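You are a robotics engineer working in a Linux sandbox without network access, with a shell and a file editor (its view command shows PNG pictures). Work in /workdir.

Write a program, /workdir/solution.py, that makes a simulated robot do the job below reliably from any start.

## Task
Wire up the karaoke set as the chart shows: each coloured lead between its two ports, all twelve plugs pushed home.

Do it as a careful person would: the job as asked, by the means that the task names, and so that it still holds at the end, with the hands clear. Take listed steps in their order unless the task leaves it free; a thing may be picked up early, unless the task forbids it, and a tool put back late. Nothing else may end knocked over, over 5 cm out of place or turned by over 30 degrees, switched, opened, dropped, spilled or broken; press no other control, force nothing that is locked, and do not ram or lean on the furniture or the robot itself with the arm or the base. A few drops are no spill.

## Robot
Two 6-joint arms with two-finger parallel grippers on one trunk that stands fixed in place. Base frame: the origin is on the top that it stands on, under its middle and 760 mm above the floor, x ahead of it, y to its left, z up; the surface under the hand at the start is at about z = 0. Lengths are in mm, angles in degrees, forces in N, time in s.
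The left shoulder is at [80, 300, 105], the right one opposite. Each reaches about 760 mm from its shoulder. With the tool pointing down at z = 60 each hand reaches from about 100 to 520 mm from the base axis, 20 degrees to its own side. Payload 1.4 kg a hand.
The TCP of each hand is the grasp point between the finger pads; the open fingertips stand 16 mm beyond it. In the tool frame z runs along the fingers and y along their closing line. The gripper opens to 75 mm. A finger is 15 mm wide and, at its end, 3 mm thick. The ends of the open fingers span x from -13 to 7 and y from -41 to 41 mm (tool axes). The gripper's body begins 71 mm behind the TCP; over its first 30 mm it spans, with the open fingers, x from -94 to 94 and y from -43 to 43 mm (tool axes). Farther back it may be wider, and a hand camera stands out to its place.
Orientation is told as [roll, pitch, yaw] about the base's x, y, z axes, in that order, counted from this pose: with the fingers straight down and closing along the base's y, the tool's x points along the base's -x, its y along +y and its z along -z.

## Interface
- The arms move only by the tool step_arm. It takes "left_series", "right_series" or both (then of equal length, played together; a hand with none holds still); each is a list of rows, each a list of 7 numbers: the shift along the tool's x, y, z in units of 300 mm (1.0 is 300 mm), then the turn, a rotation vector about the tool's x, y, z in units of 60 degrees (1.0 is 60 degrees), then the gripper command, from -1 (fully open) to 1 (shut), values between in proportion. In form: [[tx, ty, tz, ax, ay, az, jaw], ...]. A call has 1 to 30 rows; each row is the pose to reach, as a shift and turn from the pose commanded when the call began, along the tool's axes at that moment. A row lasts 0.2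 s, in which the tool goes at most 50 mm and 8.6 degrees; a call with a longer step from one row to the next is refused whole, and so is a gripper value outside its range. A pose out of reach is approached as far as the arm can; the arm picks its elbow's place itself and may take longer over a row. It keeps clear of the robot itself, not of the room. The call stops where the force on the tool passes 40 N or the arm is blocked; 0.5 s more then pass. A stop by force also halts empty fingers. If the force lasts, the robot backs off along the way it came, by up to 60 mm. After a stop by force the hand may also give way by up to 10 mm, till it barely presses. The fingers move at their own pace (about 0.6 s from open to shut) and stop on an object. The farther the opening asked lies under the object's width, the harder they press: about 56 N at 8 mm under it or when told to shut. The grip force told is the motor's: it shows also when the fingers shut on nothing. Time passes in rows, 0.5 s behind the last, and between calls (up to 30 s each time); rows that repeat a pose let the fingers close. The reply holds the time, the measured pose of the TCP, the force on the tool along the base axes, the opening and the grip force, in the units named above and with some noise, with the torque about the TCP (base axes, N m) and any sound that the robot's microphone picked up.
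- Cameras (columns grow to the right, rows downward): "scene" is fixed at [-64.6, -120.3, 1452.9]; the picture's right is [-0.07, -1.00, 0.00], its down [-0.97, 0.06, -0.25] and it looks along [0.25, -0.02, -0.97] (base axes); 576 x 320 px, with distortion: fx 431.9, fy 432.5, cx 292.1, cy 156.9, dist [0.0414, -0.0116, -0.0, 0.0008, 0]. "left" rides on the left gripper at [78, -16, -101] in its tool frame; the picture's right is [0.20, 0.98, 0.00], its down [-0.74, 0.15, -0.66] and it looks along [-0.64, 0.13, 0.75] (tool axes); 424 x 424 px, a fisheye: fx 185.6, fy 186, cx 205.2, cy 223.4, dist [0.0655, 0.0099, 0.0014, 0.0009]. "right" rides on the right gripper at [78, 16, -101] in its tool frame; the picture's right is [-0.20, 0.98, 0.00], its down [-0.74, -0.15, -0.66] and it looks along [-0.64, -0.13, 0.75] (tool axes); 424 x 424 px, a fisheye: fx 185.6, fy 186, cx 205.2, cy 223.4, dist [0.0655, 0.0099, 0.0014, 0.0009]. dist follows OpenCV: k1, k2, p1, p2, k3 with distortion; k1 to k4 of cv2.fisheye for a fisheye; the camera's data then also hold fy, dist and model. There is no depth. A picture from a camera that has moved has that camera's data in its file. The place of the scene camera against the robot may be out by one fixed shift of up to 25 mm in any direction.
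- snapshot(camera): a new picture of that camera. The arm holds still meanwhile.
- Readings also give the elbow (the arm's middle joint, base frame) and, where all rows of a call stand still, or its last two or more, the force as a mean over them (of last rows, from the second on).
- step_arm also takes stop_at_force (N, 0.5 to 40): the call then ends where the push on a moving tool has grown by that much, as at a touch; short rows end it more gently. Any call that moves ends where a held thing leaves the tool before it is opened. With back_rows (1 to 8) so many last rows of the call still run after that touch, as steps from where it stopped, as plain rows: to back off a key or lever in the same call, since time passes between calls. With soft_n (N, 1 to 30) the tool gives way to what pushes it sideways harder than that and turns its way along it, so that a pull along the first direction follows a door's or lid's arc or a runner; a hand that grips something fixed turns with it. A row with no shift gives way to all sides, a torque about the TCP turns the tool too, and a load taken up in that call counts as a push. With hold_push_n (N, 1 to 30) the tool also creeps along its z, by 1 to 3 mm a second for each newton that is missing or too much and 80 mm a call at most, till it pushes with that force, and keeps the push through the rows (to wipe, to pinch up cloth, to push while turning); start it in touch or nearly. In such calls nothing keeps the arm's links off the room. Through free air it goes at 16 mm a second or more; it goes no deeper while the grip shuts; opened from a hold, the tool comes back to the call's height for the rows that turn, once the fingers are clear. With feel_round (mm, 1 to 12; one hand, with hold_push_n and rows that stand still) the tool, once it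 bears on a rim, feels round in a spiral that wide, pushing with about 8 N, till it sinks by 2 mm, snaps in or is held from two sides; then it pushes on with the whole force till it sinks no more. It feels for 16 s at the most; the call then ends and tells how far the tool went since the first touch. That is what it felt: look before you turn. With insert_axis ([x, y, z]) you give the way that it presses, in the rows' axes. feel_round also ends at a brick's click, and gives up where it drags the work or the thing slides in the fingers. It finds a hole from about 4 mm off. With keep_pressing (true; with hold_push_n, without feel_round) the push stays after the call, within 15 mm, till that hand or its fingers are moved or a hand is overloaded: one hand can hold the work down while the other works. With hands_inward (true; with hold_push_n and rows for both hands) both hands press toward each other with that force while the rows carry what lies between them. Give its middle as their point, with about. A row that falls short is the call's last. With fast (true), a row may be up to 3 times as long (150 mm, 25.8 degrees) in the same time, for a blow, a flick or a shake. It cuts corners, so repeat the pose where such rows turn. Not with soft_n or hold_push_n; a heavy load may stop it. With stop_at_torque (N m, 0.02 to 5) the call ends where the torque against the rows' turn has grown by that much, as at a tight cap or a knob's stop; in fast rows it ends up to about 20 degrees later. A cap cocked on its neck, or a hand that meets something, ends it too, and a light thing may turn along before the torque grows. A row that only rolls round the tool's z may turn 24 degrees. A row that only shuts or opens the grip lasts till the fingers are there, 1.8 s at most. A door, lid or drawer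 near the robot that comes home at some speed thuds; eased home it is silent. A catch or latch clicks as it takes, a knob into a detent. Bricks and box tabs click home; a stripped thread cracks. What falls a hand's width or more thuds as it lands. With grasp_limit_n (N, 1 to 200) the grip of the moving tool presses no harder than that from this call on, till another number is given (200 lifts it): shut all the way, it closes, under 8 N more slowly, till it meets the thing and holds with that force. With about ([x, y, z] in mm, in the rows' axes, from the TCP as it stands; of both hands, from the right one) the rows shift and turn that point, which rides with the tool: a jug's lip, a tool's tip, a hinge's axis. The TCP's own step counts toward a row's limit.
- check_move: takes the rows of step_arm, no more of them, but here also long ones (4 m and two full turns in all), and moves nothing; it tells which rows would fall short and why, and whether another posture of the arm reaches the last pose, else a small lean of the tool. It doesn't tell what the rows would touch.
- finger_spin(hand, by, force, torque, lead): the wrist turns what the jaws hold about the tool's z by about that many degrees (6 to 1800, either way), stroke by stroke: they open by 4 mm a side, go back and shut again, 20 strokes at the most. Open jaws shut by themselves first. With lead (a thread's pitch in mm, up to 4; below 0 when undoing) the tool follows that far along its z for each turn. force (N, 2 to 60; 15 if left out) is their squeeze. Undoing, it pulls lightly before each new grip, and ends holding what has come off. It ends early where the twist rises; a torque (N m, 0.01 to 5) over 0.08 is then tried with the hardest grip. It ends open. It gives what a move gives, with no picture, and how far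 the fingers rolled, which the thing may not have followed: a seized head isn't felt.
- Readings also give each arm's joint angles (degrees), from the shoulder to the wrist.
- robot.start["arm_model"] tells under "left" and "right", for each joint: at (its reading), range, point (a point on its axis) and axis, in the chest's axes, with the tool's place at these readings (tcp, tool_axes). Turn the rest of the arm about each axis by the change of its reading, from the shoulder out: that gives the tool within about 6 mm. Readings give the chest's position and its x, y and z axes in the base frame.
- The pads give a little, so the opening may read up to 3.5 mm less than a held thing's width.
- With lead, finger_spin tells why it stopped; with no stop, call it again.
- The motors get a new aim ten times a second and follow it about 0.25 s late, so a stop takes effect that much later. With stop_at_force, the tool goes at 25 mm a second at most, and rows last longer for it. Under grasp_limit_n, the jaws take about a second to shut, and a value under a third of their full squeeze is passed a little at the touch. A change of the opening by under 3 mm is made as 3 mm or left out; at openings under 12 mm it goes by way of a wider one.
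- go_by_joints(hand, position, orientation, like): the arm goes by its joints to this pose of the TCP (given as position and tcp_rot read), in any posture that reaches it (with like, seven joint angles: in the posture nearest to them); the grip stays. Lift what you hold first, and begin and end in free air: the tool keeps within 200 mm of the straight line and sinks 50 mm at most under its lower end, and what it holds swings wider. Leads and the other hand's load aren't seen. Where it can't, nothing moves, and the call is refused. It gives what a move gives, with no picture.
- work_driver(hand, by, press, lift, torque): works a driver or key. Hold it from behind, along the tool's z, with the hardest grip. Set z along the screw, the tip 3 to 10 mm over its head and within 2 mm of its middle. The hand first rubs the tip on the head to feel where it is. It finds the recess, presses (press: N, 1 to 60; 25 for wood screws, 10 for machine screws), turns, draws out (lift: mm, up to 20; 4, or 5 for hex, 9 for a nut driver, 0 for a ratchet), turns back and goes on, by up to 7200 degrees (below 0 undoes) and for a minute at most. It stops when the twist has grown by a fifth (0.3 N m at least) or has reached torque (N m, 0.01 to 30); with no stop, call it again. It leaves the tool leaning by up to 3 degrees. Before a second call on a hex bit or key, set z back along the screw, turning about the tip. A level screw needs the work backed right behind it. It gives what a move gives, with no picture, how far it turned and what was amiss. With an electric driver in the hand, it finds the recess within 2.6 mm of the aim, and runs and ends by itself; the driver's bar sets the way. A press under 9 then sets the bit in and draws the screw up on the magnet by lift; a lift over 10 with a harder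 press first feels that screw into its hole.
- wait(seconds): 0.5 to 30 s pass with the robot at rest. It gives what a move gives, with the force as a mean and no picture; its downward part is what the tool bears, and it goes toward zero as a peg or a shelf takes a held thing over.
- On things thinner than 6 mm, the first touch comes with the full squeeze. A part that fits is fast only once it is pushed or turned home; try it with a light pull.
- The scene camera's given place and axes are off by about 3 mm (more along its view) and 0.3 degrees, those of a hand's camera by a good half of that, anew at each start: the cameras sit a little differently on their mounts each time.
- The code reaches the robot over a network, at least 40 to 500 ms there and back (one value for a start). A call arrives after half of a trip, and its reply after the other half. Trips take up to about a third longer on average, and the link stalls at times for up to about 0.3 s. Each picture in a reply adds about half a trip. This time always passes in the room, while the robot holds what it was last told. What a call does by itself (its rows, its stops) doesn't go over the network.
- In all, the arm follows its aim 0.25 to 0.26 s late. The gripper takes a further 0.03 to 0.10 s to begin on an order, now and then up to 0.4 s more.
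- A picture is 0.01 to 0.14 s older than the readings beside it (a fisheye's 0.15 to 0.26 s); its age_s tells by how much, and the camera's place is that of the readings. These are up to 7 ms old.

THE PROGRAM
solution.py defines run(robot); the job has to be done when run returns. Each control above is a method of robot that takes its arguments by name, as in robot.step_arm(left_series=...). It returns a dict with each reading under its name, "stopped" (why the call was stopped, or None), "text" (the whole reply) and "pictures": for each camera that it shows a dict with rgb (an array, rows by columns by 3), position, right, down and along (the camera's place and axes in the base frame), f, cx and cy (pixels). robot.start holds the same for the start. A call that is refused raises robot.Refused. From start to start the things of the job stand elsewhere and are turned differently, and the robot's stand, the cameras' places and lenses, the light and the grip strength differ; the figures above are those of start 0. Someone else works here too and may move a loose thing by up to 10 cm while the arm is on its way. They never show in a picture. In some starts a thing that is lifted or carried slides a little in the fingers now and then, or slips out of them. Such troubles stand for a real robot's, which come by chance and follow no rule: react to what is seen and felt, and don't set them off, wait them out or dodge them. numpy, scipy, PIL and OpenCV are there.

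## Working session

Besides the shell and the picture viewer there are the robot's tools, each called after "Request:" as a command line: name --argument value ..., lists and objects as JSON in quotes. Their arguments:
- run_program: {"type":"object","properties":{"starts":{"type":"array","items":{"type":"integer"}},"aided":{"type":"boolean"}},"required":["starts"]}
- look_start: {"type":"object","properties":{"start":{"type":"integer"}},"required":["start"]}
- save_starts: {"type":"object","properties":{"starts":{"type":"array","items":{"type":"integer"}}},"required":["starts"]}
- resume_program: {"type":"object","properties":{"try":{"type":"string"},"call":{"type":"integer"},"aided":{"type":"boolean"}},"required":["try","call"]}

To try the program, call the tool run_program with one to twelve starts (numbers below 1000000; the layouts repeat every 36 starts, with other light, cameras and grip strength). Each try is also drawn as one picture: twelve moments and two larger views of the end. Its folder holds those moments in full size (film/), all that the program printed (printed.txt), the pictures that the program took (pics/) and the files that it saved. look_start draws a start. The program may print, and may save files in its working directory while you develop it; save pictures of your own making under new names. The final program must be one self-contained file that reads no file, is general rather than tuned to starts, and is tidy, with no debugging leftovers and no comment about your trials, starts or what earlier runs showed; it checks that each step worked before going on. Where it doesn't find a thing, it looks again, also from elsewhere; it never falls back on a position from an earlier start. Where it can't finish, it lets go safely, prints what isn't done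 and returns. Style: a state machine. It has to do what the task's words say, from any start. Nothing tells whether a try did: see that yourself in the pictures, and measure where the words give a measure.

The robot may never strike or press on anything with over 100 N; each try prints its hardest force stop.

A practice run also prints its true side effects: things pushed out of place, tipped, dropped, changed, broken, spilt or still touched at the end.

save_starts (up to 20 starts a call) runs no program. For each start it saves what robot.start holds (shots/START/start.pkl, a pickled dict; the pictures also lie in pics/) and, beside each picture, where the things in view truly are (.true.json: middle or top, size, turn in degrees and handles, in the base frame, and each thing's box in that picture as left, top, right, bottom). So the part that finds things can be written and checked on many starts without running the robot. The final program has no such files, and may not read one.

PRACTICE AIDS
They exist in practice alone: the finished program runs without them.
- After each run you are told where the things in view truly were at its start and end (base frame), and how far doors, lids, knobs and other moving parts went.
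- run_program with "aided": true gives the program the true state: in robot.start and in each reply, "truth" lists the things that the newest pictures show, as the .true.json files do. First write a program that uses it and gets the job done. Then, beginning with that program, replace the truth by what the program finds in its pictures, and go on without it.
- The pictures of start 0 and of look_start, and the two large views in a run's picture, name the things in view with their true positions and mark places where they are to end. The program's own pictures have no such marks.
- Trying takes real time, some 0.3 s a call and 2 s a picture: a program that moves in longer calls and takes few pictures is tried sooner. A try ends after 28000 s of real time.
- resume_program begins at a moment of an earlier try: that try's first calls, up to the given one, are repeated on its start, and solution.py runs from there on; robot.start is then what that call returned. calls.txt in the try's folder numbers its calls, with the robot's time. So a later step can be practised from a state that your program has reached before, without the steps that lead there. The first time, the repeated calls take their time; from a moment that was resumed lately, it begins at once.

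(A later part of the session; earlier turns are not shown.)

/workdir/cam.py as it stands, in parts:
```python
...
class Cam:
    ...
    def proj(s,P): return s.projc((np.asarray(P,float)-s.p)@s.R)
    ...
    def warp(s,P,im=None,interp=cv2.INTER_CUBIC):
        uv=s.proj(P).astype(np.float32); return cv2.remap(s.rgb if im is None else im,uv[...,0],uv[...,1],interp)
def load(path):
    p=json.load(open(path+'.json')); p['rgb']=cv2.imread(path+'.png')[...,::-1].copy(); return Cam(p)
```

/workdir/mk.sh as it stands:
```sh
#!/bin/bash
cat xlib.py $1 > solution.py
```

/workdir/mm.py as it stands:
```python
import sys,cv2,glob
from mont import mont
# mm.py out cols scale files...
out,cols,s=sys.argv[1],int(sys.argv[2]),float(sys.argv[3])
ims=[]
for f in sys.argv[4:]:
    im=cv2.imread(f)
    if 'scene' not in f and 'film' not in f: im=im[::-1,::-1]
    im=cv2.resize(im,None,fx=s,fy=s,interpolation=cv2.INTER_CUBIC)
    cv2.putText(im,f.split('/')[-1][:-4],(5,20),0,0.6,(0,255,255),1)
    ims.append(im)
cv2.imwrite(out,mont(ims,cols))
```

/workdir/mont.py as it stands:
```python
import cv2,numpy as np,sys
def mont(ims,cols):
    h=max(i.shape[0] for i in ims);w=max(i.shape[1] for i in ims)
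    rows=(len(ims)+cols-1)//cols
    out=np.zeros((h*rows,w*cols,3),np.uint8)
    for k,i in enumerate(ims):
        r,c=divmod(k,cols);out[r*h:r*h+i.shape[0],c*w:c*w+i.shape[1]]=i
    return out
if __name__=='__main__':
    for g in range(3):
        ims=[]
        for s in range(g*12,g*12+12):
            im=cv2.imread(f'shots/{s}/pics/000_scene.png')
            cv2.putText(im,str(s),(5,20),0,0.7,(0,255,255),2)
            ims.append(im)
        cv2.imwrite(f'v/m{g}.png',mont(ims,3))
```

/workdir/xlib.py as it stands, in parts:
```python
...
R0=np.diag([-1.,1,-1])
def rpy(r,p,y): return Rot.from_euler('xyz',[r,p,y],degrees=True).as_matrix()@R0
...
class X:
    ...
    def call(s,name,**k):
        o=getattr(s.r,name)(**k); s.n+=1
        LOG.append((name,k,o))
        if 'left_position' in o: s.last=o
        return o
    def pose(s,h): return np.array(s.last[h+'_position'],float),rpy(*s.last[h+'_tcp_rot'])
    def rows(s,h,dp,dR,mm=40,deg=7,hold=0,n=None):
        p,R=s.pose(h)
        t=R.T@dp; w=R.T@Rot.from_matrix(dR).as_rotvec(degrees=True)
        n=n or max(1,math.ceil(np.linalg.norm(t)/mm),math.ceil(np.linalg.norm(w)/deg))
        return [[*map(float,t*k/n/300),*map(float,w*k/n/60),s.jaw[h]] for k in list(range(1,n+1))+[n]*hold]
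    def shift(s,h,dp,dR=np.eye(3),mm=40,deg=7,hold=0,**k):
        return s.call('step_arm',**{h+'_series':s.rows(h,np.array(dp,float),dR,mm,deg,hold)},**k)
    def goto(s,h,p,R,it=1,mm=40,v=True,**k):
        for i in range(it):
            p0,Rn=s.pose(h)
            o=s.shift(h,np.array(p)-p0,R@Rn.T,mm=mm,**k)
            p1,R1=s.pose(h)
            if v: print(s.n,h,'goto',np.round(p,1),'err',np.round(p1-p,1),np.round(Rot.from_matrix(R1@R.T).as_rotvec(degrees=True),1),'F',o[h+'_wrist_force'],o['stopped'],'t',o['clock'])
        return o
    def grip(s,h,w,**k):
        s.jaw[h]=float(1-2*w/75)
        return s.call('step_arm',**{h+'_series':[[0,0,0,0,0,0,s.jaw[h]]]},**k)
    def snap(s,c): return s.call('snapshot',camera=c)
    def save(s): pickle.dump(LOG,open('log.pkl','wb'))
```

```bash
cd /workdir; cat >> xlib.py <<'E'
def both(x,pl,Rl,pr,Rr,mm=40,deg=7):
    a=[]
    for h,p,R in (('left',pl,Rl),('right',pr,Rr)):
        p0,Rn=x.pose(h); a.append((h,np.array(p)-p0,R@Rn.T))
    n=max(len(x.rows(h,dp,dR,mm,deg)) for h,dp,dR in a)
    return x.call('step_arm',**{h+'_series':x.rows(h,dp,dR,n=n,hold=1) for h,dp,dR in a})
E
cat > e2.py <<'E'
def run(robot):
    x=X(robot)
    rng=np.random.default_rng(1)
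    try:
        T=robot.start['truth']
        if isinstance(T,dict): T=T.get('things',T)
        print(str(T)[:300])
        g=[t['centre'][1] for t in T if t['name']=='blue plug']
        dy=min(g)+116
        both(x,[300,297,170],rpy(0,-20,0),[300,-297,170],rpy(0,-20,0))
        x.snap('scene'); x.snap('left'); x.snap('right')
        if dy<100:
            L=[(320,260,130,20,0),(320,260,70,30,0),(355,240,60,30,0),(355,240,110,35,0),(330,200,100,30,15),(330,280,100,30,-15),(300,160,150,15,0),(330,150,70,30,0),(340,90,60,30,0),(345,90,100,35,0),(330,130,90,35,-15),(320,70,90,30,15),(300,60,150,20,0),(280,280,60,20,0),(280,250,130,0,0),(290,200,220,30,0)]
            R=[(300,-150,130,20,0),(300,-150,80,35,0),(290,-210,80,30,12),(295,-240,110,30,0),(280,-150,60,25,-10),(280,-100,120,20,0),(300,-380,130,20,0),(345,-400,70,30,0),(350,-400,100,35,-10),(330,-440,100,35,15),(330,-500,100,30,-15),(360,-560,60,30,0),(355,-560,110,35,0),(330,-590,100,30,15),(280,-560,130,0,0),(290,-400,220,30,0)]
        else:
            R=[(320,-260,130,20,0),(320,-260,70,30,0),(355,-240,60,30,0),(355,-240,110,35,0),(330,-200,100,30,-15),(330,-280,100,30,15),(300,-160,150,15,0),(330,-150,70,30,0),(340,-90,60,30,0),(345,-90,100,35,0),(330,-130,90,35,15),(320,-70,90,30,-15),(300,-60,150,20,0),(280,-280,60,20,0),(280,-250,130,0,0),(290,-200,220,30,0)]
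            L=[(300,150,130,20,0),(300,150,80,35,0),(290,210,80,30,-12),(295,240,110,30,0),(280,150,60,25,10),(280,100,120,20,0),(300,380,130,20,0),(345,400,70,30,0),(350,400,100,35,10),(330,440,100,35,-15),(330,500,100,30,15),(360,560,60,30,0),(355,560,110,35,0),(330,590,100,30,-15),(280,560,130,0,0),(290,400,220,30,0)]
            dy-=305
        for l,r in zip(L,R):
            o=both(x,[l[0],l[1]+dy,l[2]],rpy(0,-l[3],l[4]),[r[0],r[1]+dy,r[2]],rpy(0,-r[3],r[4]))
            print(o['left_position'],o['left_tcp_rot'],o['right_position'],o['right_tcp_rot'],o['stopped'])
            x.snap('left'); x.snap('right')
        x.snap('scene')
    finally: x.save()
E
./mk.sh e2.py
```

```text
(no output)
```

Request:
run_program --starts '[9,18,25]' --aided true

```text
start 9: the program ran to its end; ended at 57 s after 53 calls; force stops 0; side effects: none; picture: runs/005_start9/film.png
truly, at the start (base frame, mm): blue lead middle [181.0, 116.0, 3.0]; blue plug middle [262.0, -114.0, 8.0], turned -96.0 degrees; blue plug middle [306.0, 324.0, 8.0], turned -96.0 degrees; yellow lead middle [221.0, 111.0, 3.0]; yellow plug middle [286.0, -75.0, 8.0], turned -96.0 degrees; yellow plug middle [327.0, 277.0, 8.0], turned -97.0 degrees; green lead middle [206.0, 106.0, 5.0]; green plug middle [274.0, -28.0, 8.0], turned -91.0 degrees; green plug middle [291.0, 233.0, 8.0], turned -95.0 degrees; purple lead middle [219.0, -403.0, 2.0]; purple plug middle [298.0, -275.0, 6.0], turned -96.0 degrees; purple plug middle [271.0, -544.0, 6.0], turned -96.0 degrees; red lead middle [175.0, -397.0, 2.0]; red plug middle [256.0, -220.0, 6.0], turned -90.0 degrees; red plug middle [255.0, -575.0, 6.0], turned -90.0 degrees; orange lead middle [145.0, -393.0, 3.0]
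truly, at the end (base frame, mm): blue lead middle [181.0, 116.0, 3.0]; blue plug middle [262.0, -114.0, 8.0], turned -96.0 degrees; blue plug middle [306.0, 324.0, 8.0], turned -96.0 degrees; yellow lead middle [221.0, 111.0, 3.0]; yellow plug middle [286.0, -75.0, 8.0], turned -96.0 degrees; yellow plug middle [327.0, 277.0, 8.0], turned -97.0 degrees; green lead middle [206.0, 106.0, 5.0]; green plug middle [274.0, -28.0, 8.0], turned -91.0 degrees; green plug middle [291.0, 233.0, 8.0], turned -95.0 degrees; purple lead middle [219.0, -403.0, 2.0]; purple plug middle [298.0, -275.0, 6.0], turned -96.0 degrees; purple plug middle [271.0, -544.0, 6.0], turned -96.0 degrees; red lead middle [175.0, -397.0, 2.0]; red plug middle [256.0, -220.0, 6.0], turned -90.0 degrees; red plug middle [255.0, -575.0, 6.0], turned -90.0 degrees; orange lead middle [145.0, -393.0, 3.0]
[{'name': 'blue lead', 'centre': [181.0, 116.0, 3.0], 'corners': [[160.0, -96.0, 2.0], [228.0, -110.0, 7.0], [272.0, 327.0, 7.0], [198.0, 326.0, 2.0]], 'top_z': 7.0}, {'name': 'blue plug', 'centre': [262.0, -114.0, 8.0], 'size': [15.0, 15.0, 72.0], 'yaw': -96.0, 'tilt': 90, 'foot_top_z': [0.0, 15.0]
[320.6, 263.2, 130.6] [-0.2, -20.2, -0.2] [297.6, -148.2, 132.1] [0.2, -20.0, -0.1] None
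[319.9, 262.1, 69.9] [0.3, -29.6, 0.1] [301.6, -148.0, 79.5] [-0.4, -34.8, 0.3] None
[352.2, 242.0, 59.0] [-0.1, -29.9, 0.1] [291.5, -207.2, 81.1] [0.2, -31.2, 11.9] None
[356.2, 240.8, 109.1] [0.1, -34.9, -0.1] [292.7, -237.3, 106.5] [0.0, -29.3, 0.5] None
[329.0, 203.1, 101.5] [-0.5, -30.7, 15.1] [280.5, -148.9, 61.6] [0.0, -25.3, -10.4] None
[333.8, 280.3, 100.0] [0.4, -30.2, -14.7] [283.6, -99.5, 118.4] [0.1, -20.2, -0.8] None
[299.4, 165.1, 151.8] [-0.1, -14.4, -0.3] [301.1, -377.7, 132.2] [-0.6, -20.0, 0.6] None
[331.2, 150.6, 69.1] [-0.3, -30.0, 0.2] [346.0, -396.1, 73.5] [-0.1, -29.9, 0.3] None
[338.6, 93.0, 59.9] [0.1, -30.0, -0.3] [348.2, -398.7, 95.9] [0.8, -34.4, -10.5] None
[344.2, 90.0, 98.2] [0.4, -34.6, 0.0] [329.7, -436.8, 99.6] [-0.5, -35.0, 15.0] None
[329.8, 131.4, 91.1] [0.2, -35.2, -14.5] [331.8, -496.9, 101.1] [0.1, -30.3, -14.2] None
[320.5, 73.4, 89.7] [-0.9, -30.0, 14.7] [357.9, -560.2, 59.9] [-0.3, -29.8, -0.4] None
[299.4, 63.1, 150.2] [0.6, -20.3, 0.3] [355.2, -558.4, 105.8] [0.6, -34.6, -0.4] None
[282.4, 280.4, 62.9] [0.1, -19.6, -0.2] [329.8, -587.1, 104.4] [-0.5, -30.3, 15.1] None
[277.4, 253.6, 127.2] [-0.1, -0.3, -0.3] [281.2, -559.3, 129.5] [0.0, -0.4, 0.1] None
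[290.5, 202.3, 219.5] [-0.1, -29.4, 0.1] [288.2, -399.6, 219.6] [0.1, -29.2, -0.1] None

start 18: the program ran to its end; ended at 33 s after 53 calls; force stops 0; side effects: none; picture: runs/005_start18/film.png
truly, at the start (base frame, mm): blue lead middle [170.0, 43.0, 3.0]; blue plug middle [281.0, -175.0, 8.0], turned -90.0 degrees; blue plug middle [265.0, 266.0, 8.0], turned -89.0 degrees; yellow lead middle [171.0, 47.0, 5.0]; yellow plug middle [273.0, -129.0, 8.0], turned -90.0 degrees; yellow plug middle [240.0, 228.0, 8.0], turned -86.0 degrees; green lead middle [174.0, 54.0, 3.0]; green plug middle [241.0, -90.0, 8.0], turned -98.0 degrees; green plug middle [249.0, 180.0, 8.0], turned -98.0 degrees; purple lead middle [208.0, -460.0, 2.0]; purple plug middle [268.0, -320.0, 6.0], turned -86.0 degrees; purple plug middle [275.0, -593.0, 6.0], turned -87.0 degrees; red lead middle [201.0, -452.0, 2.0]; red plug middle [282.0, -275.0, 6.0], turned -90.0 degrees; red plug middle [282.0, -630.0, 6.0], turned -90.0 degrees; orange lead middle [133.0, -445.0, 3.0]
truly, at the end (base frame, mm): blue lead middle [170.0, 43.0, 3.0]; blue plug middle [281.0, -175.0, 8.0], turned -90.0 degrees; blue plug middle [265.0, 266.0, 8.0], turned -89.0 degrees; yellow lead middle [171.0, 47.0, 5.0]; yellow plug middle [273.0, -129.0, 8.0], turned -90.0 degrees; yellow plug middle [240.0, 228.0, 8.0], turned -86.0 degrees; green lead middle [174.0, 54.0, 3.0]; green plug middle [241.0, -90.0, 8.0], turned -98.0 degrees; green plug middle [249.0, 180.0, 8.0], turned -98.0 degrees; purple lead middle [208.0, -460.0, 2.0]; purple plug middle [268.0, -320.0, 6.0], turned -86.0 degrees; purple plug middle [275.0, -593.0, 6.0], turned -87.0 degrees; red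 lead middle [201.0, -452.0, 2.0]; red plug middle [282.0, -275.0, 6.0], turned -90.0 degrees; red plug middle [282.0, -630.0, 6.0], turned -90.0 degrees; orange lead middle [133.0, -445.0, 3.0]
[{'name': 'blue lead', 'centre': [170.0, 43.0, 3.0], 'corners': [[158.0, 253.0, 2.0], [177.0, -169.0, 2.0], [247.0, -175.0, 8.0], [231.0, 265.0, 8.0]], 'top_z': 8.0}, {'name': 'blue plug', 'centre': [281.0, -175.0, 8.0], 'size': [15.0, 15.0, 72.0], 'yaw': -90.0, 'tilt': 90, 'foot_top_z': [0.0, 15.0]
[318.2, 199.6, 132.4] [-0.1, -20.5, -0.1] [300.8, -209.5, 134.3] [0.3, -20.2, 0.0] None
[320.7, 203.7, 68.3] [0.0, -29.5, 0.2] [299.8, -209.3, 78.3] [-0.8, -34.4, 0.6] None
[353.0, 182.2, 57.9] [0.3, -30.2, -0.2] [288.7, -269.2, 77.6] [0.2, -30.3, 11.7] None
[358.0, 180.6, 109.3] [-0.2, -34.8, 0.1] [295.4, -297.1, 109.1] [0.1, -30.4, 0.6] None
[330.1, 141.2, 101.3] [-0.1, -30.6, 15.0] [282.3, -210.0, 61.8] [0.2, -25.0, -10.6] None
[330.3, 219.4, 101.2] [0.4, -29.7, -14.8] [278.6, -161.2, 118.3] [-0.2, -19.9, -0.6] None
[297.4, 102.2, 150.0] [-0.6, -15.1, -0.1] [302.3, -437.1, 130.6] [-0.3, -20.1, 0.3] None
[331.3, 91.5, 69.8] [0.2, -29.7, 0.0] [345.5, -458.0, 73.5] [-0.3, -29.8, 0.6] None
[338.8, 31.7, 62.0] [-0.1, -30.1, -0.2] [349.4, -459.2, 97.5] [0.8, -34.6, -10.4] None
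[345.5, 30.7, 94.8] [0.3, -34.5, -0.2] [330.5, -498.0, 100.1] [-0.5, -35.2, 15.0] None
[330.2, 68.5, 93.6] [0.4, -35.5, -15.1] [329.9, -557.6, 99.1] [0.2, -30.0, -14.6] None
[320.8, 15.2, 89.7] [-0.5, -30.1, 15.0] [360.6, -622.0, 61.0] [-0.6, -30.0, -0.3] None
[299.6, 1.0, 151.1] [0.2, -20.1, 0.3] [355.3, -619.3, 104.0] [0.9, -34.6, -0.2] None
[281.9, 215.6, 58.8] [0.3, -19.6, -0.1] [328.4, -647.3, 106.9] [-0.4, -30.3, 15.1] None
[276.9, 195.3, 128.8] [-0.1, -0.4, 0.1] [280.1, -620.1, 129.8] [0.0, -0.2, 0.1] None
[289.3, 139.8, 219.5] [-0.1, -28.8, -0.4] [288.9, -460.9, 220.3] [-0.2, -29.5, -0.3] None

start 25: the program ran to its end; ended at 32 s after 53 calls; force stops 0; side effects: none; picture: runs/005_start25/film.png
truly, at the start (base frame, mm): blue lead middle [173.0, 411.0, 3.0]; blue plug middle [272.0, 192.0, 8.0], turned -91.0 degrees; blue plug middle [278.0, 631.0, 8.0], turned -91.0 degrees; yellow lead middle [158.0, 402.0, 4.0]; yellow plug middle [275.0, 236.0, 8.0], turned -84.0 degrees; yellow plug middle [203.0, 598.0, 8.0], turned -76.0 degrees; green lead middle [250.0, 465.0, 3.0]; green plug middle [305.0, 321.0, 8.0], turned -98.0 degrees; green plug middle [342.0, 589.0, 8.0], turned -98.0 degrees; purple lead middle [206.0, -95.0, 2.0]; purple plug middle [280.0, 36.0, 6.0], turned -94.0 degrees; purple plug middle [262.0, -234.0, 6.0], turned -94.0 degrees; red lead middle [199.0, -88.0, 2.0]; red plug middle [292.0, 85.0, 6.0], turned -93.0 degrees; red plug middle [271.0, -269.0, 6.0], turned -93.0 degrees; orange lead middle [141.0, -124.0, 3.0]
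truly, at the end (base frame, mm): blue lead middle [173.0, 411.0, 3.0]; blue plug middle [272.0, 192.0, 8.0], turned -91.0 degrees; blue plug middle [278.0, 631.0, 8.0], turned -91.0 degrees; yellow lead middle [158.0, 402.0, 4.0]; yellow plug middle [275.0, 236.0, 8.0], turned -84.0 degrees; yellow plug middle [203.0, 598.0, 8.0], turned -76.0 degrees; green lead middle [250.0, 465.0, 3.0]; green plug middle [305.0, 321.0, 8.0], turned -98.0 degrees; green plug middle [342.0, 589.0, 8.0], turned -98.0 degrees; purple lead middle [206.0, -95.0, 2.0]; purple plug middle [280.0, 36.0, 6.0], turned -94.0 degrees; purple plug middle [262.0, -234.0, 6.0], turned -94.0 degrees; red lead middle [199.0, -88.0, 2.0]; red plug middle [292.0, 85.0, 6.0], turned -93.0 degrees; red plug middle [271.0, -269.0, 6.0], turned -93.0 degrees; orange lead middle [141.0, -124.0, 3.0]
[{'name': 'blue lead', 'centre': [173.0, 411.0, 3.0], 'corners': [[174.0, 625.0, 2.0], [168.0, 199.0, 2.0], [238.0, 192.0, 7.0], [244.0, 632.0, 7.0]], 'top_z': 7.0}, {'name': 'blue plug', 'centre': [272.0, 192.0, 8.0], 'size': [15.0, 15.0, 72.0], 'yaw': -91.0, 'tilt': 90, 'foot_top_z': [0.0, 15.0]},
[294.9, 151.7, 127.0] [0.3, -19.5, -0.4] [320.2, -256.4, 130.6] [-0.1, -20.1, -0.1] None
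[304.0, 153.1, 83.2] [0.0, -35.2, 0.0] [320.5, -257.3, 69.7] [0.2, -29.9, 0.1] None
[291.6, 212.3, 79.4] [0.0, -31.2, -11.6] [351.6, -238.4, 59.2] [0.0, -29.9, 0.2] None
[292.4, 243.3, 105.9] [0.0, -29.1, -0.6] [358.0, -236.7, 107.6] [0.0, -35.1, 0.0] None
[278.9, 156.4, 62.3] [0.5, -24.9, 9.9] [330.4, -197.9, 102.5] [0.0, -30.3, -15.0] None
[282.8, 102.6, 121.6] [-0.3, -20.6, 0.6] [331.3, -274.4, 101.4] [-0.4, -29.9, 14.8] None
[302.6, 381.1, 130.7] [0.1, -19.9, 0.2] [298.5, -158.0, 149.9] [0.3, -14.9, 0.3] None
[345.3, 402.9, 72.8] [0.0, -29.8, -0.2] [329.7, -144.7, 71.1] [0.1, -29.9, -0.1] None
[349.7, 404.1, 95.7] [-0.5, -34.7, 10.0] [338.2, -90.2, 58.6] [0.0, -29.9, 0.0] None
[328.5, 441.7, 100.9] [0.7, -35.4, -15.2] [346.6, -85.8, 96.7] [-0.2, -34.9, -0.1] None
[330.9, 500.6, 98.6] [-0.4, -29.5, 14.6] [329.5, -127.0, 92.4] [-0.6, -35.4, 15.3] None
[360.1, 565.6, 63.3] [0.5, -30.0, 0.1] [320.3, -70.3, 91.7] [0.6, -29.5, -15.3] None
[355.7, 564.8, 104.5] [-0.4, -34.6, 0.5] [298.9, -55.5, 149.2] [0.0, -20.3, -0.1] None
[329.2, 590.0, 104.0] [0.8, -30.6, -15.2] [281.6, -276.0, 61.6] [-0.4, -19.9, 0.3] None
[279.6, 565.8, 131.2] [-0.2, -0.2, -0.3] [279.8, -249.9, 129.4] [0.0, -0.1, 0.2] None
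[290.5, 405.3, 219.6] [0.2, -29.3, -0.2] [289.6, -195.9, 217.3] [0.1, -29.2, 0.0] None
```

```bash
cd /workdir; cat > data.py <<'E'
from cam import *
def views(run):
    L=pickle.load(open(f'runs/{run}/log.pkl','rb')); out=[]; last=None
    for k,(n,a,o) in enumerate(L):
        if 'left_position' in o: last=o
        for h,p in o.get('pictures',{}).items():
            c=Cam(p); c.h=h; c.call=k; c.read=last; c.truth=o.get('truth'); c.pic=p; out.append(c)
    return out,L
def plugs_true(T):
    r=[]
    for t in T:
        if 'plug' in t['name']:
            a=np.radians(t['yaw']+90); r.append((t['name'].split()[0],np.array(t['centre']),np.array([np.cos(a),np.sin(a),0]),t['size']))
    return r
E
cat > ov.py <<'E'
from data import *
from mont import mont
V,L=views('005_start18'); T=plugs_true(L[0][2]['truth'])
V=[v for v in V if v.h!='scene']
ims=[]
for i in (4,5,7,6):
    c=V[i]; S=2; im=cv2.resize(c.rgb[...,::-1],None,fx=S,fy=S,interpolation=cv2.INTER_CUBIC)
    for n,p,d,sz in T:
        uv=(c.proj([p-d*sz[2]/2,p+d*sz[2]/2])+.5)*S-.5
        cv2.line(im,tuple(np.int32(uv[0])),tuple(np.int32(uv[1])),(255,0,255),1)
    ims.append(im[::-1,::-1][250:]); print(i,c.h,c.call,c.p)
cv2.imwrite('v/a.png',mont(ims,2))
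E
python3 ov.py
```

```text
4 left 6 [209.6 183.7 200.2]
5 right 7 [ 192.8 -193.6  202.6]
7 right 10 [ 178.7 -193.   118. ]
6 left 9 [203.1 187.  118.1]
```

View /workdir/v/a.png

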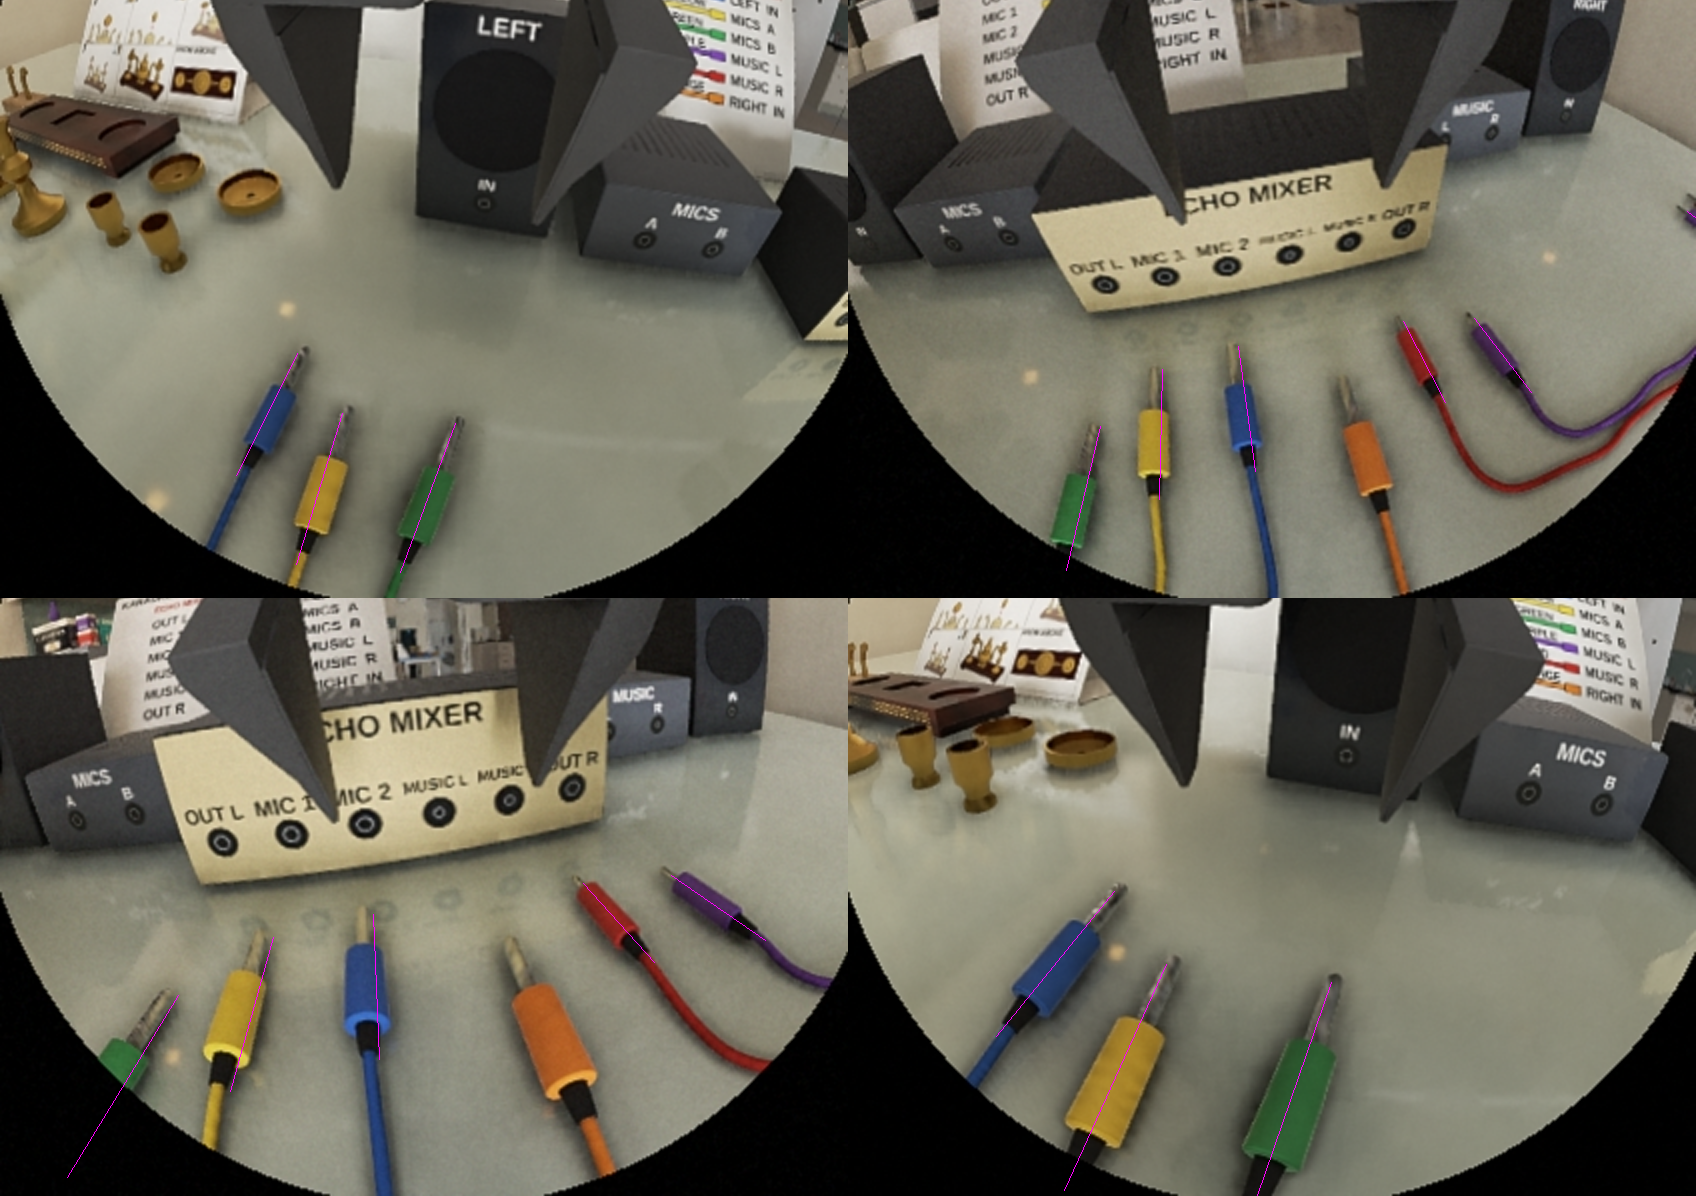

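```bash
cd /workdir; cat > r1.py <<'E'
from data import *
from mont import mont
V,L=views('005_start18'); V=[v for v in V if v.h!='scene']
def px(u,v): return np.array([(847-u+.5)/2-.5,(847-(v+250)+.5)/2-.5])
def plane(c,a,b):
    A=c.onz(px(*a),0);B=c.onz(px(*b),0); print(A.round(1),B.round(1),np.linalg.norm(A-B).round(1)); return A,B
P={'left':plane(V[4],(416,217),(549,236)),'mics':plane(V[4],(581,259),(743,275)),'mixer':plane(V[5],(1091-848,311),(1428-848,258))}
def rect(c,A,B,W,H,s=3):
    u=(B-A)/np.linalg.norm(B-A); m=(A+B)/2
    a,b=np.meshgrid(np.arange(-W/2,W/2,1/s),np.arange(H,-10,-1/s))
    im=c.warp(m+a[...,None]*u+b[...,None]*np.array([0,0,1.]))[...,::-1].copy()
    im=np.uint8(255*(im/255.)**.7)
    for z in range(0,H,10): cv2.line(im,(0,int((H-z)*s)),(12 if z%50 else 30,int((H-z)*s)),(0,0,255),1)
    for y in range(-int(W/20)*10,int(W/2),10): cv2.line(im,(int((y+W/2)*s),im.shape[0]),(int((y+W/2)*s),im.shape[0]-(10 if y%50 else 25)),(0,0,255),1)
    return im
ims=[rect(V[4],*P['left'],130,190),rect(V[4],*P['mics'],170,190),rect(V[5],*P['mixer'],270,190)]
cv2.imwrite('v/a.png',np.hstack(ims))
ims=[cv2.resize(V[i].rgb[::-1,::-1,::-1],None,fx=2,fy=2,interpolation=cv2.INTER_CUBIC)[250:600] for i in (17,25)]
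cv2.imwrite('v/b.png',np.hstack(ims))
E
python3 r1.py; python3 -c "
import cv2,numpy as np
a=cv2.imread('v/a.png');b=cv2.imread('v/b.png');w=min(a.shape[1],b.shape[1]);cv2.imwrite('v/a.png',np.vstack([b[:,:w],a[:,:w]]))"
```

```text
[448.5 232.8   0. ] [452.8 119.7   0. ] 113.1
[430.1  94.5   0. ] [432.5 -62.9   0. ] 157.4
[365.6 -70.6  -0. ] [ 357.9 -318.3    0. ] 247.8
```

View /workdir/v/a.png

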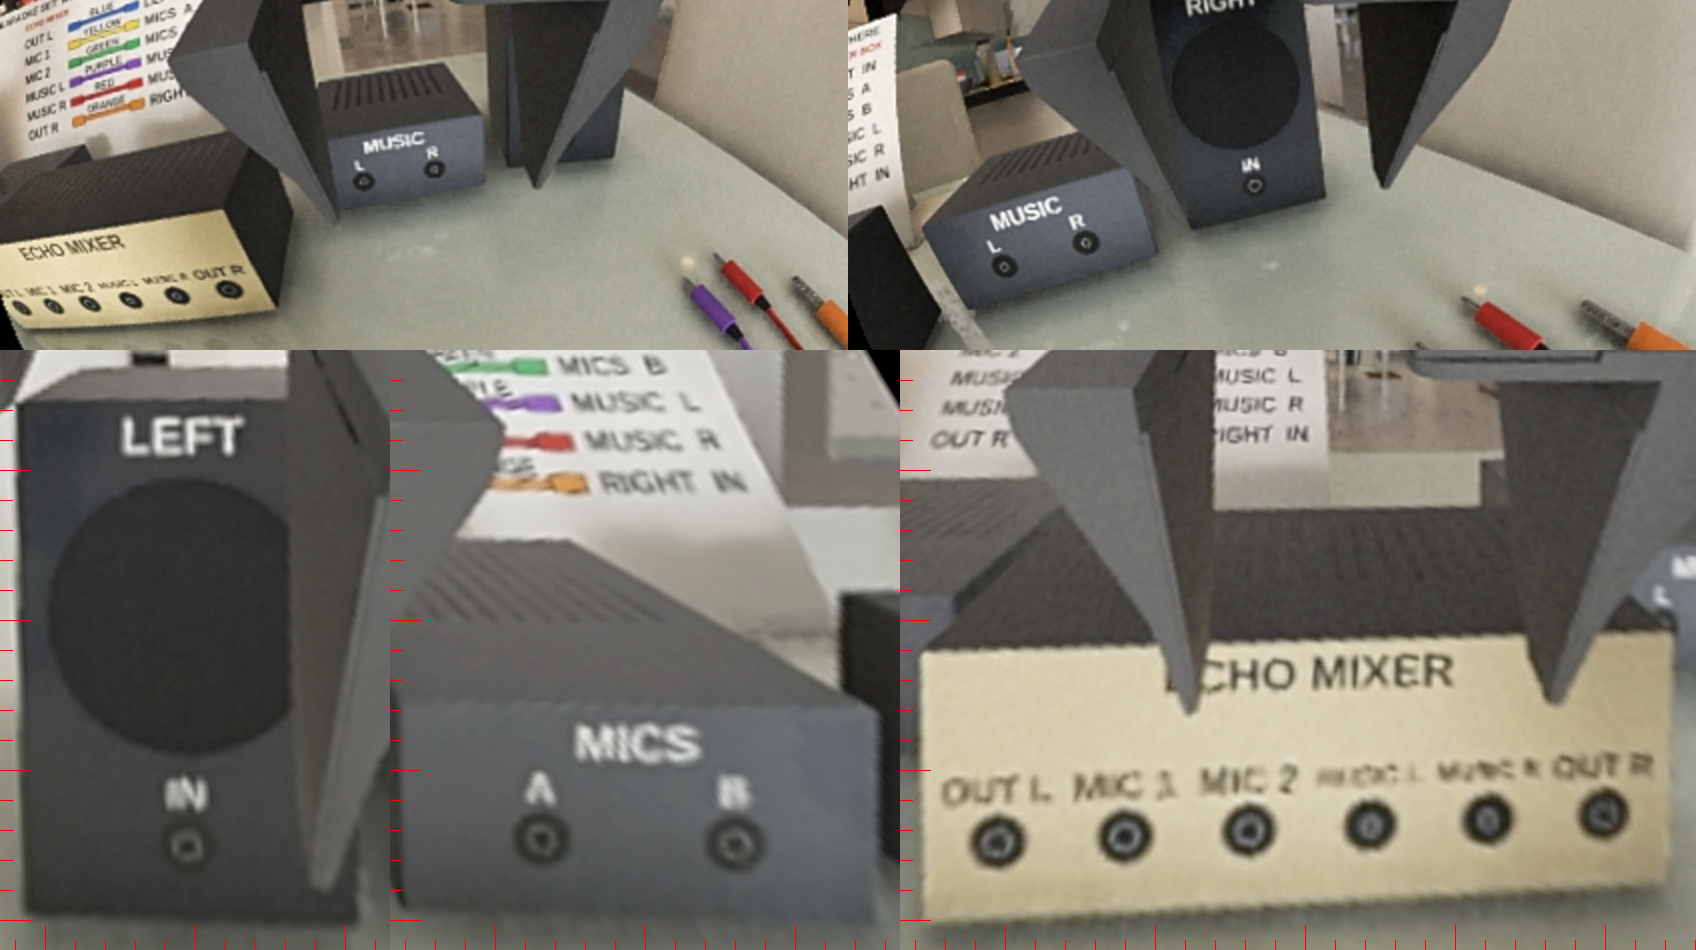

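```bash
cd /workdir; cat > gm.py <<'E'
from data import *
# static mask of the open gripper, from pictures that share it
ims=[]
for h in ('left','right'):
    st=[]
    for run in ('005_start18','005_start9','005_start25'):
        V,L=views(run); st+=[v.rgb.astype(np.float32).mean(2)/np.percentile(v.rgb[60:140,100:320],60) for v in V if v.h==h]
    for s in range(36):
        v=load(f'shots/{s}/pics/000_{h}'); st.append(v.rgb.astype(np.float32).mean(2)/np.percentile(v.rgb[60:140,100:320],60))
    st=np.array(st); hi=np.percentile(st,93,axis=0)
    m=(hi<0.62).astype(np.uint8); m=cv2.morphologyEx(m,cv2.MORPH_OPEN,np.ones((2,2)))
    np.save(f'open_{h}.npy',m)
    ims.append(np.uint8(np.clip(hi*200,0,255))); ims.append(np.uint8(np.clip(np.median(st,0)*400,0,255)))
cv2.imwrite('v/a.png',np.hstack(ims)[::-1,::-1])
E
python3 gm.py
```

```text
(no output)
```

View /workdir/v/a.png

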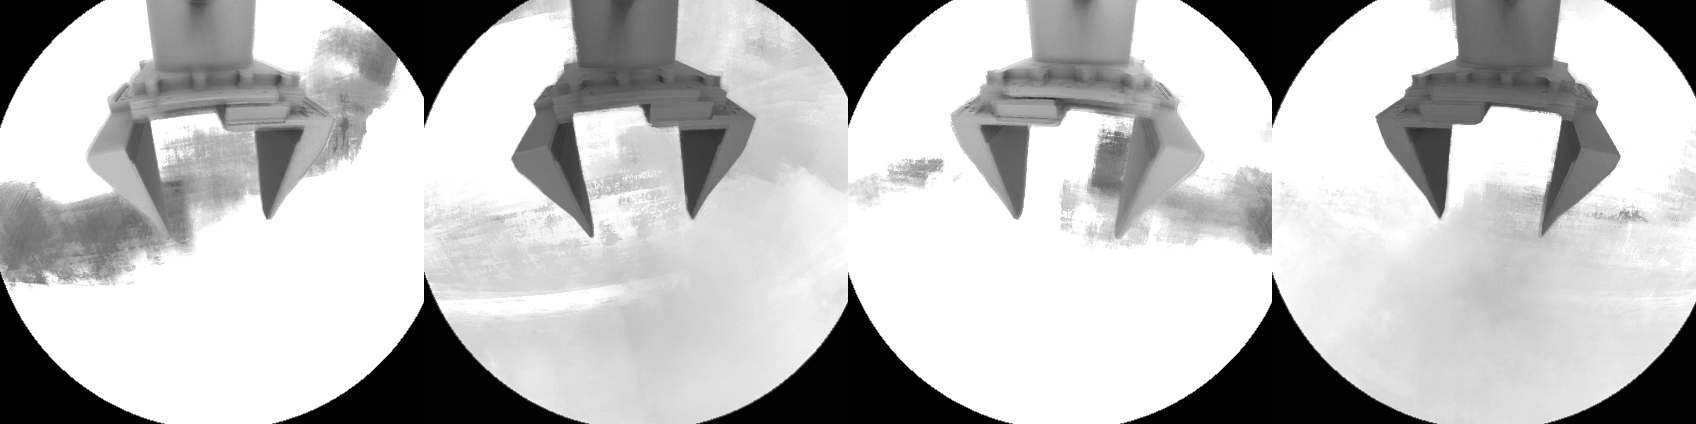

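```bash
cd /workdir; cat > e3.py <<'E'
def run(robot):
    x=X(robot)
    try:
        T=robot.start['truth']
        both(x,[280,297,200],rpy(0,0,-90),[280,-297,200],rpy(0,0,90))
        both(x,[300,250,150],rpy(25,0,0)@rpy(0,0,-90).T@rpy(0,0,-90)@R0@rpy(0,0,-90) if 0 else rpy(0,25,-90),[300,-250,150],rpy(0,25,90))
        for w in (75,45,15,0):
            x.jaw['left']=x.jaw['right']=1-2*w/75
            o=x.call('step_arm',left_series=[[0]*6+[x.jaw['left']]],right_series=[[0]*6+[x.jaw['left']]])
            print(w,o['left_width'],o['right_width'],o['left_finger_force']); x.snap('left'); x.snap('right')
        both(x,[280,297,200],rpy(0,0,-60),[280,-297,200],rpy(0,0,60))
        both(x,[280,297,150],rpy(0,-20,0),[280,-297,150],rpy(0,-20,0))
        for h,name,pick in (('left','green plug',max),('right','blue plug',min)):
            t=pick([t for t in T if t['name']==name],key=lambda t:t['centre'][1])
            a=t['yaw']+90; d=np.array([math.cos(math.radians(a)),math.sin(math.radians(a)),0])
            c=np.array(t['centre'])-9*d; R=rpy(0,-30,a); g=c-9*d; g[2]=18
            x.grip(h,32)
            x.goto(h,g+[0,0,50],R,it=2); x.snap(h)
            x.goto(h,g+[0,0,8],R,it=2); x.snap(h)
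            for k in range(5):
                o=x.shift(h,[0,0,-3],hold=2); print('down',o[h+'_position'],o[h+'_tcp_rot'],o[h+'_wrist_force'])
            x.snap(h)
            o=x.shift(h,[0,0,3],hold=2); print('up',o[h+'_position'],o[h+'_tcp_rot'],o[h+'_wrist_force'])
            o=x.grip(h,0); print('grip',o[h+'_position'],o[h+'_tcp_rot'],o[h+'_wrist_force'],o[h+'_width'],o[h+'_finger_force'])
            x.snap(h)
            o=x.shift(h,[0,0,40],hold=2); print('up',o[h+'_position'],o[h+'_tcp_rot'],o[h+'_wrist_force'],o[h+'_width'])
            o=x.snap(h); print([t for t in o['truth'] if t['name']==name])
        x.goto('left',[340,176,35],rpy(0,-30,0),it=2); x.snap('left')
        x.goto('left',[380,176,35],rpy(0,-30,0),it=2); x.snap('left')
        x.goto('right',[295,-95,35],rpy(0,-30,0),it=2); x.snap('right')
        x.snap('scene')
    finally: x.save()
E
./mk.sh e3.py
```

```text
(no output)
```

Request:
run_program --starts '[18]' --aided true

```text
start 18: the program ran to its end; ended at 53 s after 62 calls; force stops 0; side effects: kk blue lead a is still touched; kk green lead b is still touched; picture: runs/006_start18/film.png
truly, at the start (base frame, mm): blue lead middle [170.0, 43.0, 3.0]; blue plug middle [281.0, -175.0, 8.0], turned -90.0 degrees; blue plug middle [265.0, 266.0, 8.0], turned -89.0 degrees; yellow lead middle [171.0, 47.0, 5.0]; yellow plug middle [273.0, -129.0, 8.0], turned -90.0 degrees; yellow plug middle [240.0, 228.0, 8.0], turned -86.0 degrees; green lead middle [174.0, 54.0, 3.0]; green plug middle [241.0, -90.0, 8.0], turned -98.0 degrees; green plug middle [249.0, 180.0, 8.0], turned -98.0 degrees; purple lead middle [208.0, -460.0, 2.0]; purple plug middle [268.0, -320.0, 6.0], turned -86.0 degrees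; purple plug middle [275.0, -593.0, 6.0], turned -87.0 degrees; red lead middle [201.0, -452.0, 2.0]; red plug middle [282.0, -275.0, 6.0], turned -90.0 degrees; red plug middle [282.0, -630.0, 6.0], turned -90.0 degrees; orange lead middle [133.0, -445.0, 3.0]
truly, at the end (base frame, mm): blue lead middle [165.0, 60.0, 5.0]; blue plug middle [313.0, -98.0, 22.0], turned -91.0 degrees; blue plug middle [265.0, 266.0, 8.0], turned -90.0 degrees; yellow lead middle [182.0, 53.0, 4.0]; yellow plug middle [273.0, -129.0, 8.0], turned -93.0 degrees; yellow plug middle [240.0, 228.0, 8.0], turned -89.0 degrees; green lead middle [257.0, 64.0, 8.0]; green plug middle [242.0, -87.0, 8.0], turned -122.0 degrees; green plug middle [395.0, 179.0, 23.0], turned -89.0 degrees; purple lead middle [208.0, -460.0, 2.0]; purple plug middle [268.0, -320.0, 6.0], turned -86.0 degrees; purple plug middle [275.0, -593.0, 6.0], turned -87.0 degrees; red lead middle [201.0, -452.0, 2.0]; red plug middle [282.0, -275.0, 6.0], turned -90.0 degrees; red plug middle [282.0, -630.0, 6.0], turned -90.0 degrees; orange lead middle [133.0, -445.0, 3.0]
231.0, 181.6, 20.3] [0.2, -30.1, -8.0] [-0.7, 1.5, 3.2]
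down [231.2, 181.9, 20.2] [0.2, -30.1, -8.1] [-2.2, 0.0, 6.9]
down [231.3, 182.0, 20.1] [0.3, -30.1, -8.2] [-3.3, 2.3, 12.0]
down [231.0, 181.7, 19.8] [0.3, -30.1, -8.3] [-4.5, 3.0, 16.2]
up [231.3, 182.0, 20.0] [0.3, -30.1, -8.3] [-4.2, 1.1, 13.0]
grip [232.2, 177.7, 19.5] [-1.0, -30.0, -8.2] [-4.0, 0.2, 11.2] 13.9 52.6
up [230.0, 182.7, 48.3] [0.6, -29.2, -8.6] [-0.7, 0.3, -1.6] 13.9
[{'name': 'green plug', 'centre': [241.0, -90.0, 8.0], 'size': [15.0, 15.0, 72.0], 'yaw': -100.0, 'tilt': 88, 'foot_top_z': [-2.0, 17.0]}, {'name': 'green plug', 'centre': [246.0, 186.0, 35.0], 'size': [15.0, 15.0, 72.0], 'yaw': -97.0, 'tilt': 89, 'foot_top_z': [27.0, 43.0]}]
36 right goto [ 263. -175.   68.] err [0.2 1.1 0.9] [ 0.5 -0.3 -0.1] F [1.0, -1.9, 1.2] None t 33.1
37 right goto [ 263. -175.   68.] err [-0.9  0.1 -3.4] [-0.3  0.6 -0. ] F [-1.4, -0.7, -1.5] None t 34.0
39 right goto [ 263. -175.   26.] err [-0.3 -0.2  3.6] [ 0.2 -0.2 -0.1] F [-1.0, 1.6, 2.3] None t 35.1
40 right goto [ 263. -175.   26.] err [ 0.3 -0.1 -1. ] [ 0.1 -0.2 -0. ] F [0.0, -0.2, 1.1] None t 35.9
down [263.9, -174.6, 22.7] [0.1, -30.2, -0.1] [-1.5, 0.7, 1.9]
down [263.8, -175.1, 20.0] [0.0, -30.2, -0.1] [-1.0, 0.3, 1.8]
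down [263.6, -174.9, 19.9] [0.0, -30.2, 0.0] [-0.5, 0.5, 4.8]
down [263.5, -174.6, 19.7] [0.0, -30.2, 0.1] [-2.3, -1.3, 8.9]
down [263.7, -174.8, 19.6] [0.0, -30.2, 0.2] [-3.6, -1.9, 12.3]
up [263.6, -174.6, 19.8] [-0.1, -30.2, 0.3] [-2.2, -2.7, 8.4]
grip [265.6, -172.0, 19.8] [0.9, -30.7, 0.1] [-2.0, 0.0, 6.4] 13.9 53.6
up [262.9, -174.9, 51.8] [-0.5, -29.7, 0.5] [-0.7, -3.4, -3.4] 13.9
[{'name': 'blue plug', 'centre': [278.0, -179.0, 39.0], 'size': [15.0, 15.0, 72.0], 'yaw': -91.0, 'tilt': 89, 'foot_top_z': [31.0, 47.0]}, {'name': 'blue plug', 'centre': [265.0, 266.0, 8.0], 'size': [15.0, 15.0, 72.0], 'yaw': -89.0, 'tilt': 90, 'foot_top_z': [0.0, 15.0]}]
53 left goto [340 176  35] err [-0.6  0.4  1.3] [ 0.1 -0.6  0.2] F [-6.8, 0.4, -2.1] None t 47.4
54 left goto [340 176  35] err [ 1.4 -0.6  0.2] [-0.   0.1  0.1] F [-2.9, 1.2, -0.8] None t 48.2
56 left goto [380 176  35] err [-2.  -0.1  0.9] [-0.   0.3  0.1] F [-5.7, 1.4, -2.1] None t 49.2
57 left goto [380 176  35] err [0.  0.4 0. ] [-0.1  0.2  0.3] F [-1.7, 0.1, -0.7] None t 50.0
59 right goto [295 -95  35] err [-1.  -2.   1.4] [-0.1  0.1 -0.2] F [1.6, 1.7, -0.6] None t 51.4
60 right goto [295 -95  35] err [2.2 2.8 0.5] [ 0.3 -0.6 -0. ] F [1.3, -0.1, 0.8] None t 52.2
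```

```bash
cd /workdir; head -14 runs/006_start18/printed.txt; P=runs/006_start18/pics; ls $P/*.png | xargs -n1 basename | tr '\n' ' '; F=($(ls $P/*_left.png)); G=($(ls $P/*_right.png)); python3 mm.py v/a.png 4 1.1 ${F[3]} ${F[4]} ${F[6]} ${F[8]} ${F[9]} ${F[10]} ${F[11]} ${G[10]}
```

```text
75 75.0 75.0 0.0
45 45.0 45.0 0.1
15 14.9 14.9 0.1
0 0.0 0.0 41.0
18 left goto [231.2 182.5  68. ] err [-0.1  2.5  3.4] [-0.5  0.2  0.2] F [2.9, -0.9, 2.8] None t 17.3
19 left goto [231.2 182.5  68. ] err [ 0.7 -1.3  1.3] [-0.4 -0.1 -0. ] F [-0.4, -0.5, 2.3] None t 18.1
21 left goto [231.2 182.5  26. ] err [ 0.3 -1.1  0.1] [-0.  -0.2  0.2] F [1.6, -0.5, 2.4] None t 19.3
22 left goto [231.2 182.5  26. ] err [-0.1 -0.1 -1.1] [ 0.1 -0.1  0.3] F [-1.1, 0.5, 1.6] None t 20.1
down [231.1, 182.1, 20.9] [0.2, -30.1, -7.9] [-0.1, 0.5, 1.3]
down [231.0, 181.6, 20.3] [0.2, -30.1, -8.0] [-0.7, 1.5, 3.2]
down [231.2, 181.9, 20.2] [0.2, -30.1, -8.1] [-2.2, 0.0, 6.9]
down [231.3, 182.0, 20.1] [0.3, -30.1, -8.2] [-3.3, 2.3, 12.0]
down [231.0, 181.7, 19.8] [0.3, -30.1, -8.3] [-4.5, 3.0, 16.2]
up [231.3, 182.0, 20.0] [0.3, -30.1, -8.3] [-4.2, 1.1, 13.0]
000_left.png 000_right.png 000_scene.png 005_left.png 006_right.png 008_left.png 009_right.png 011_left.png 012_right.png 014_left.png 015_right.png 023_left.png 026_left.png 033_left.png 037_left.png 039_left.png 044_right.png 047_right.png 054_right.png 058_right.png 060_right.png 063_left.png 067_left.png 070_right.png 071_scene.png 
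```

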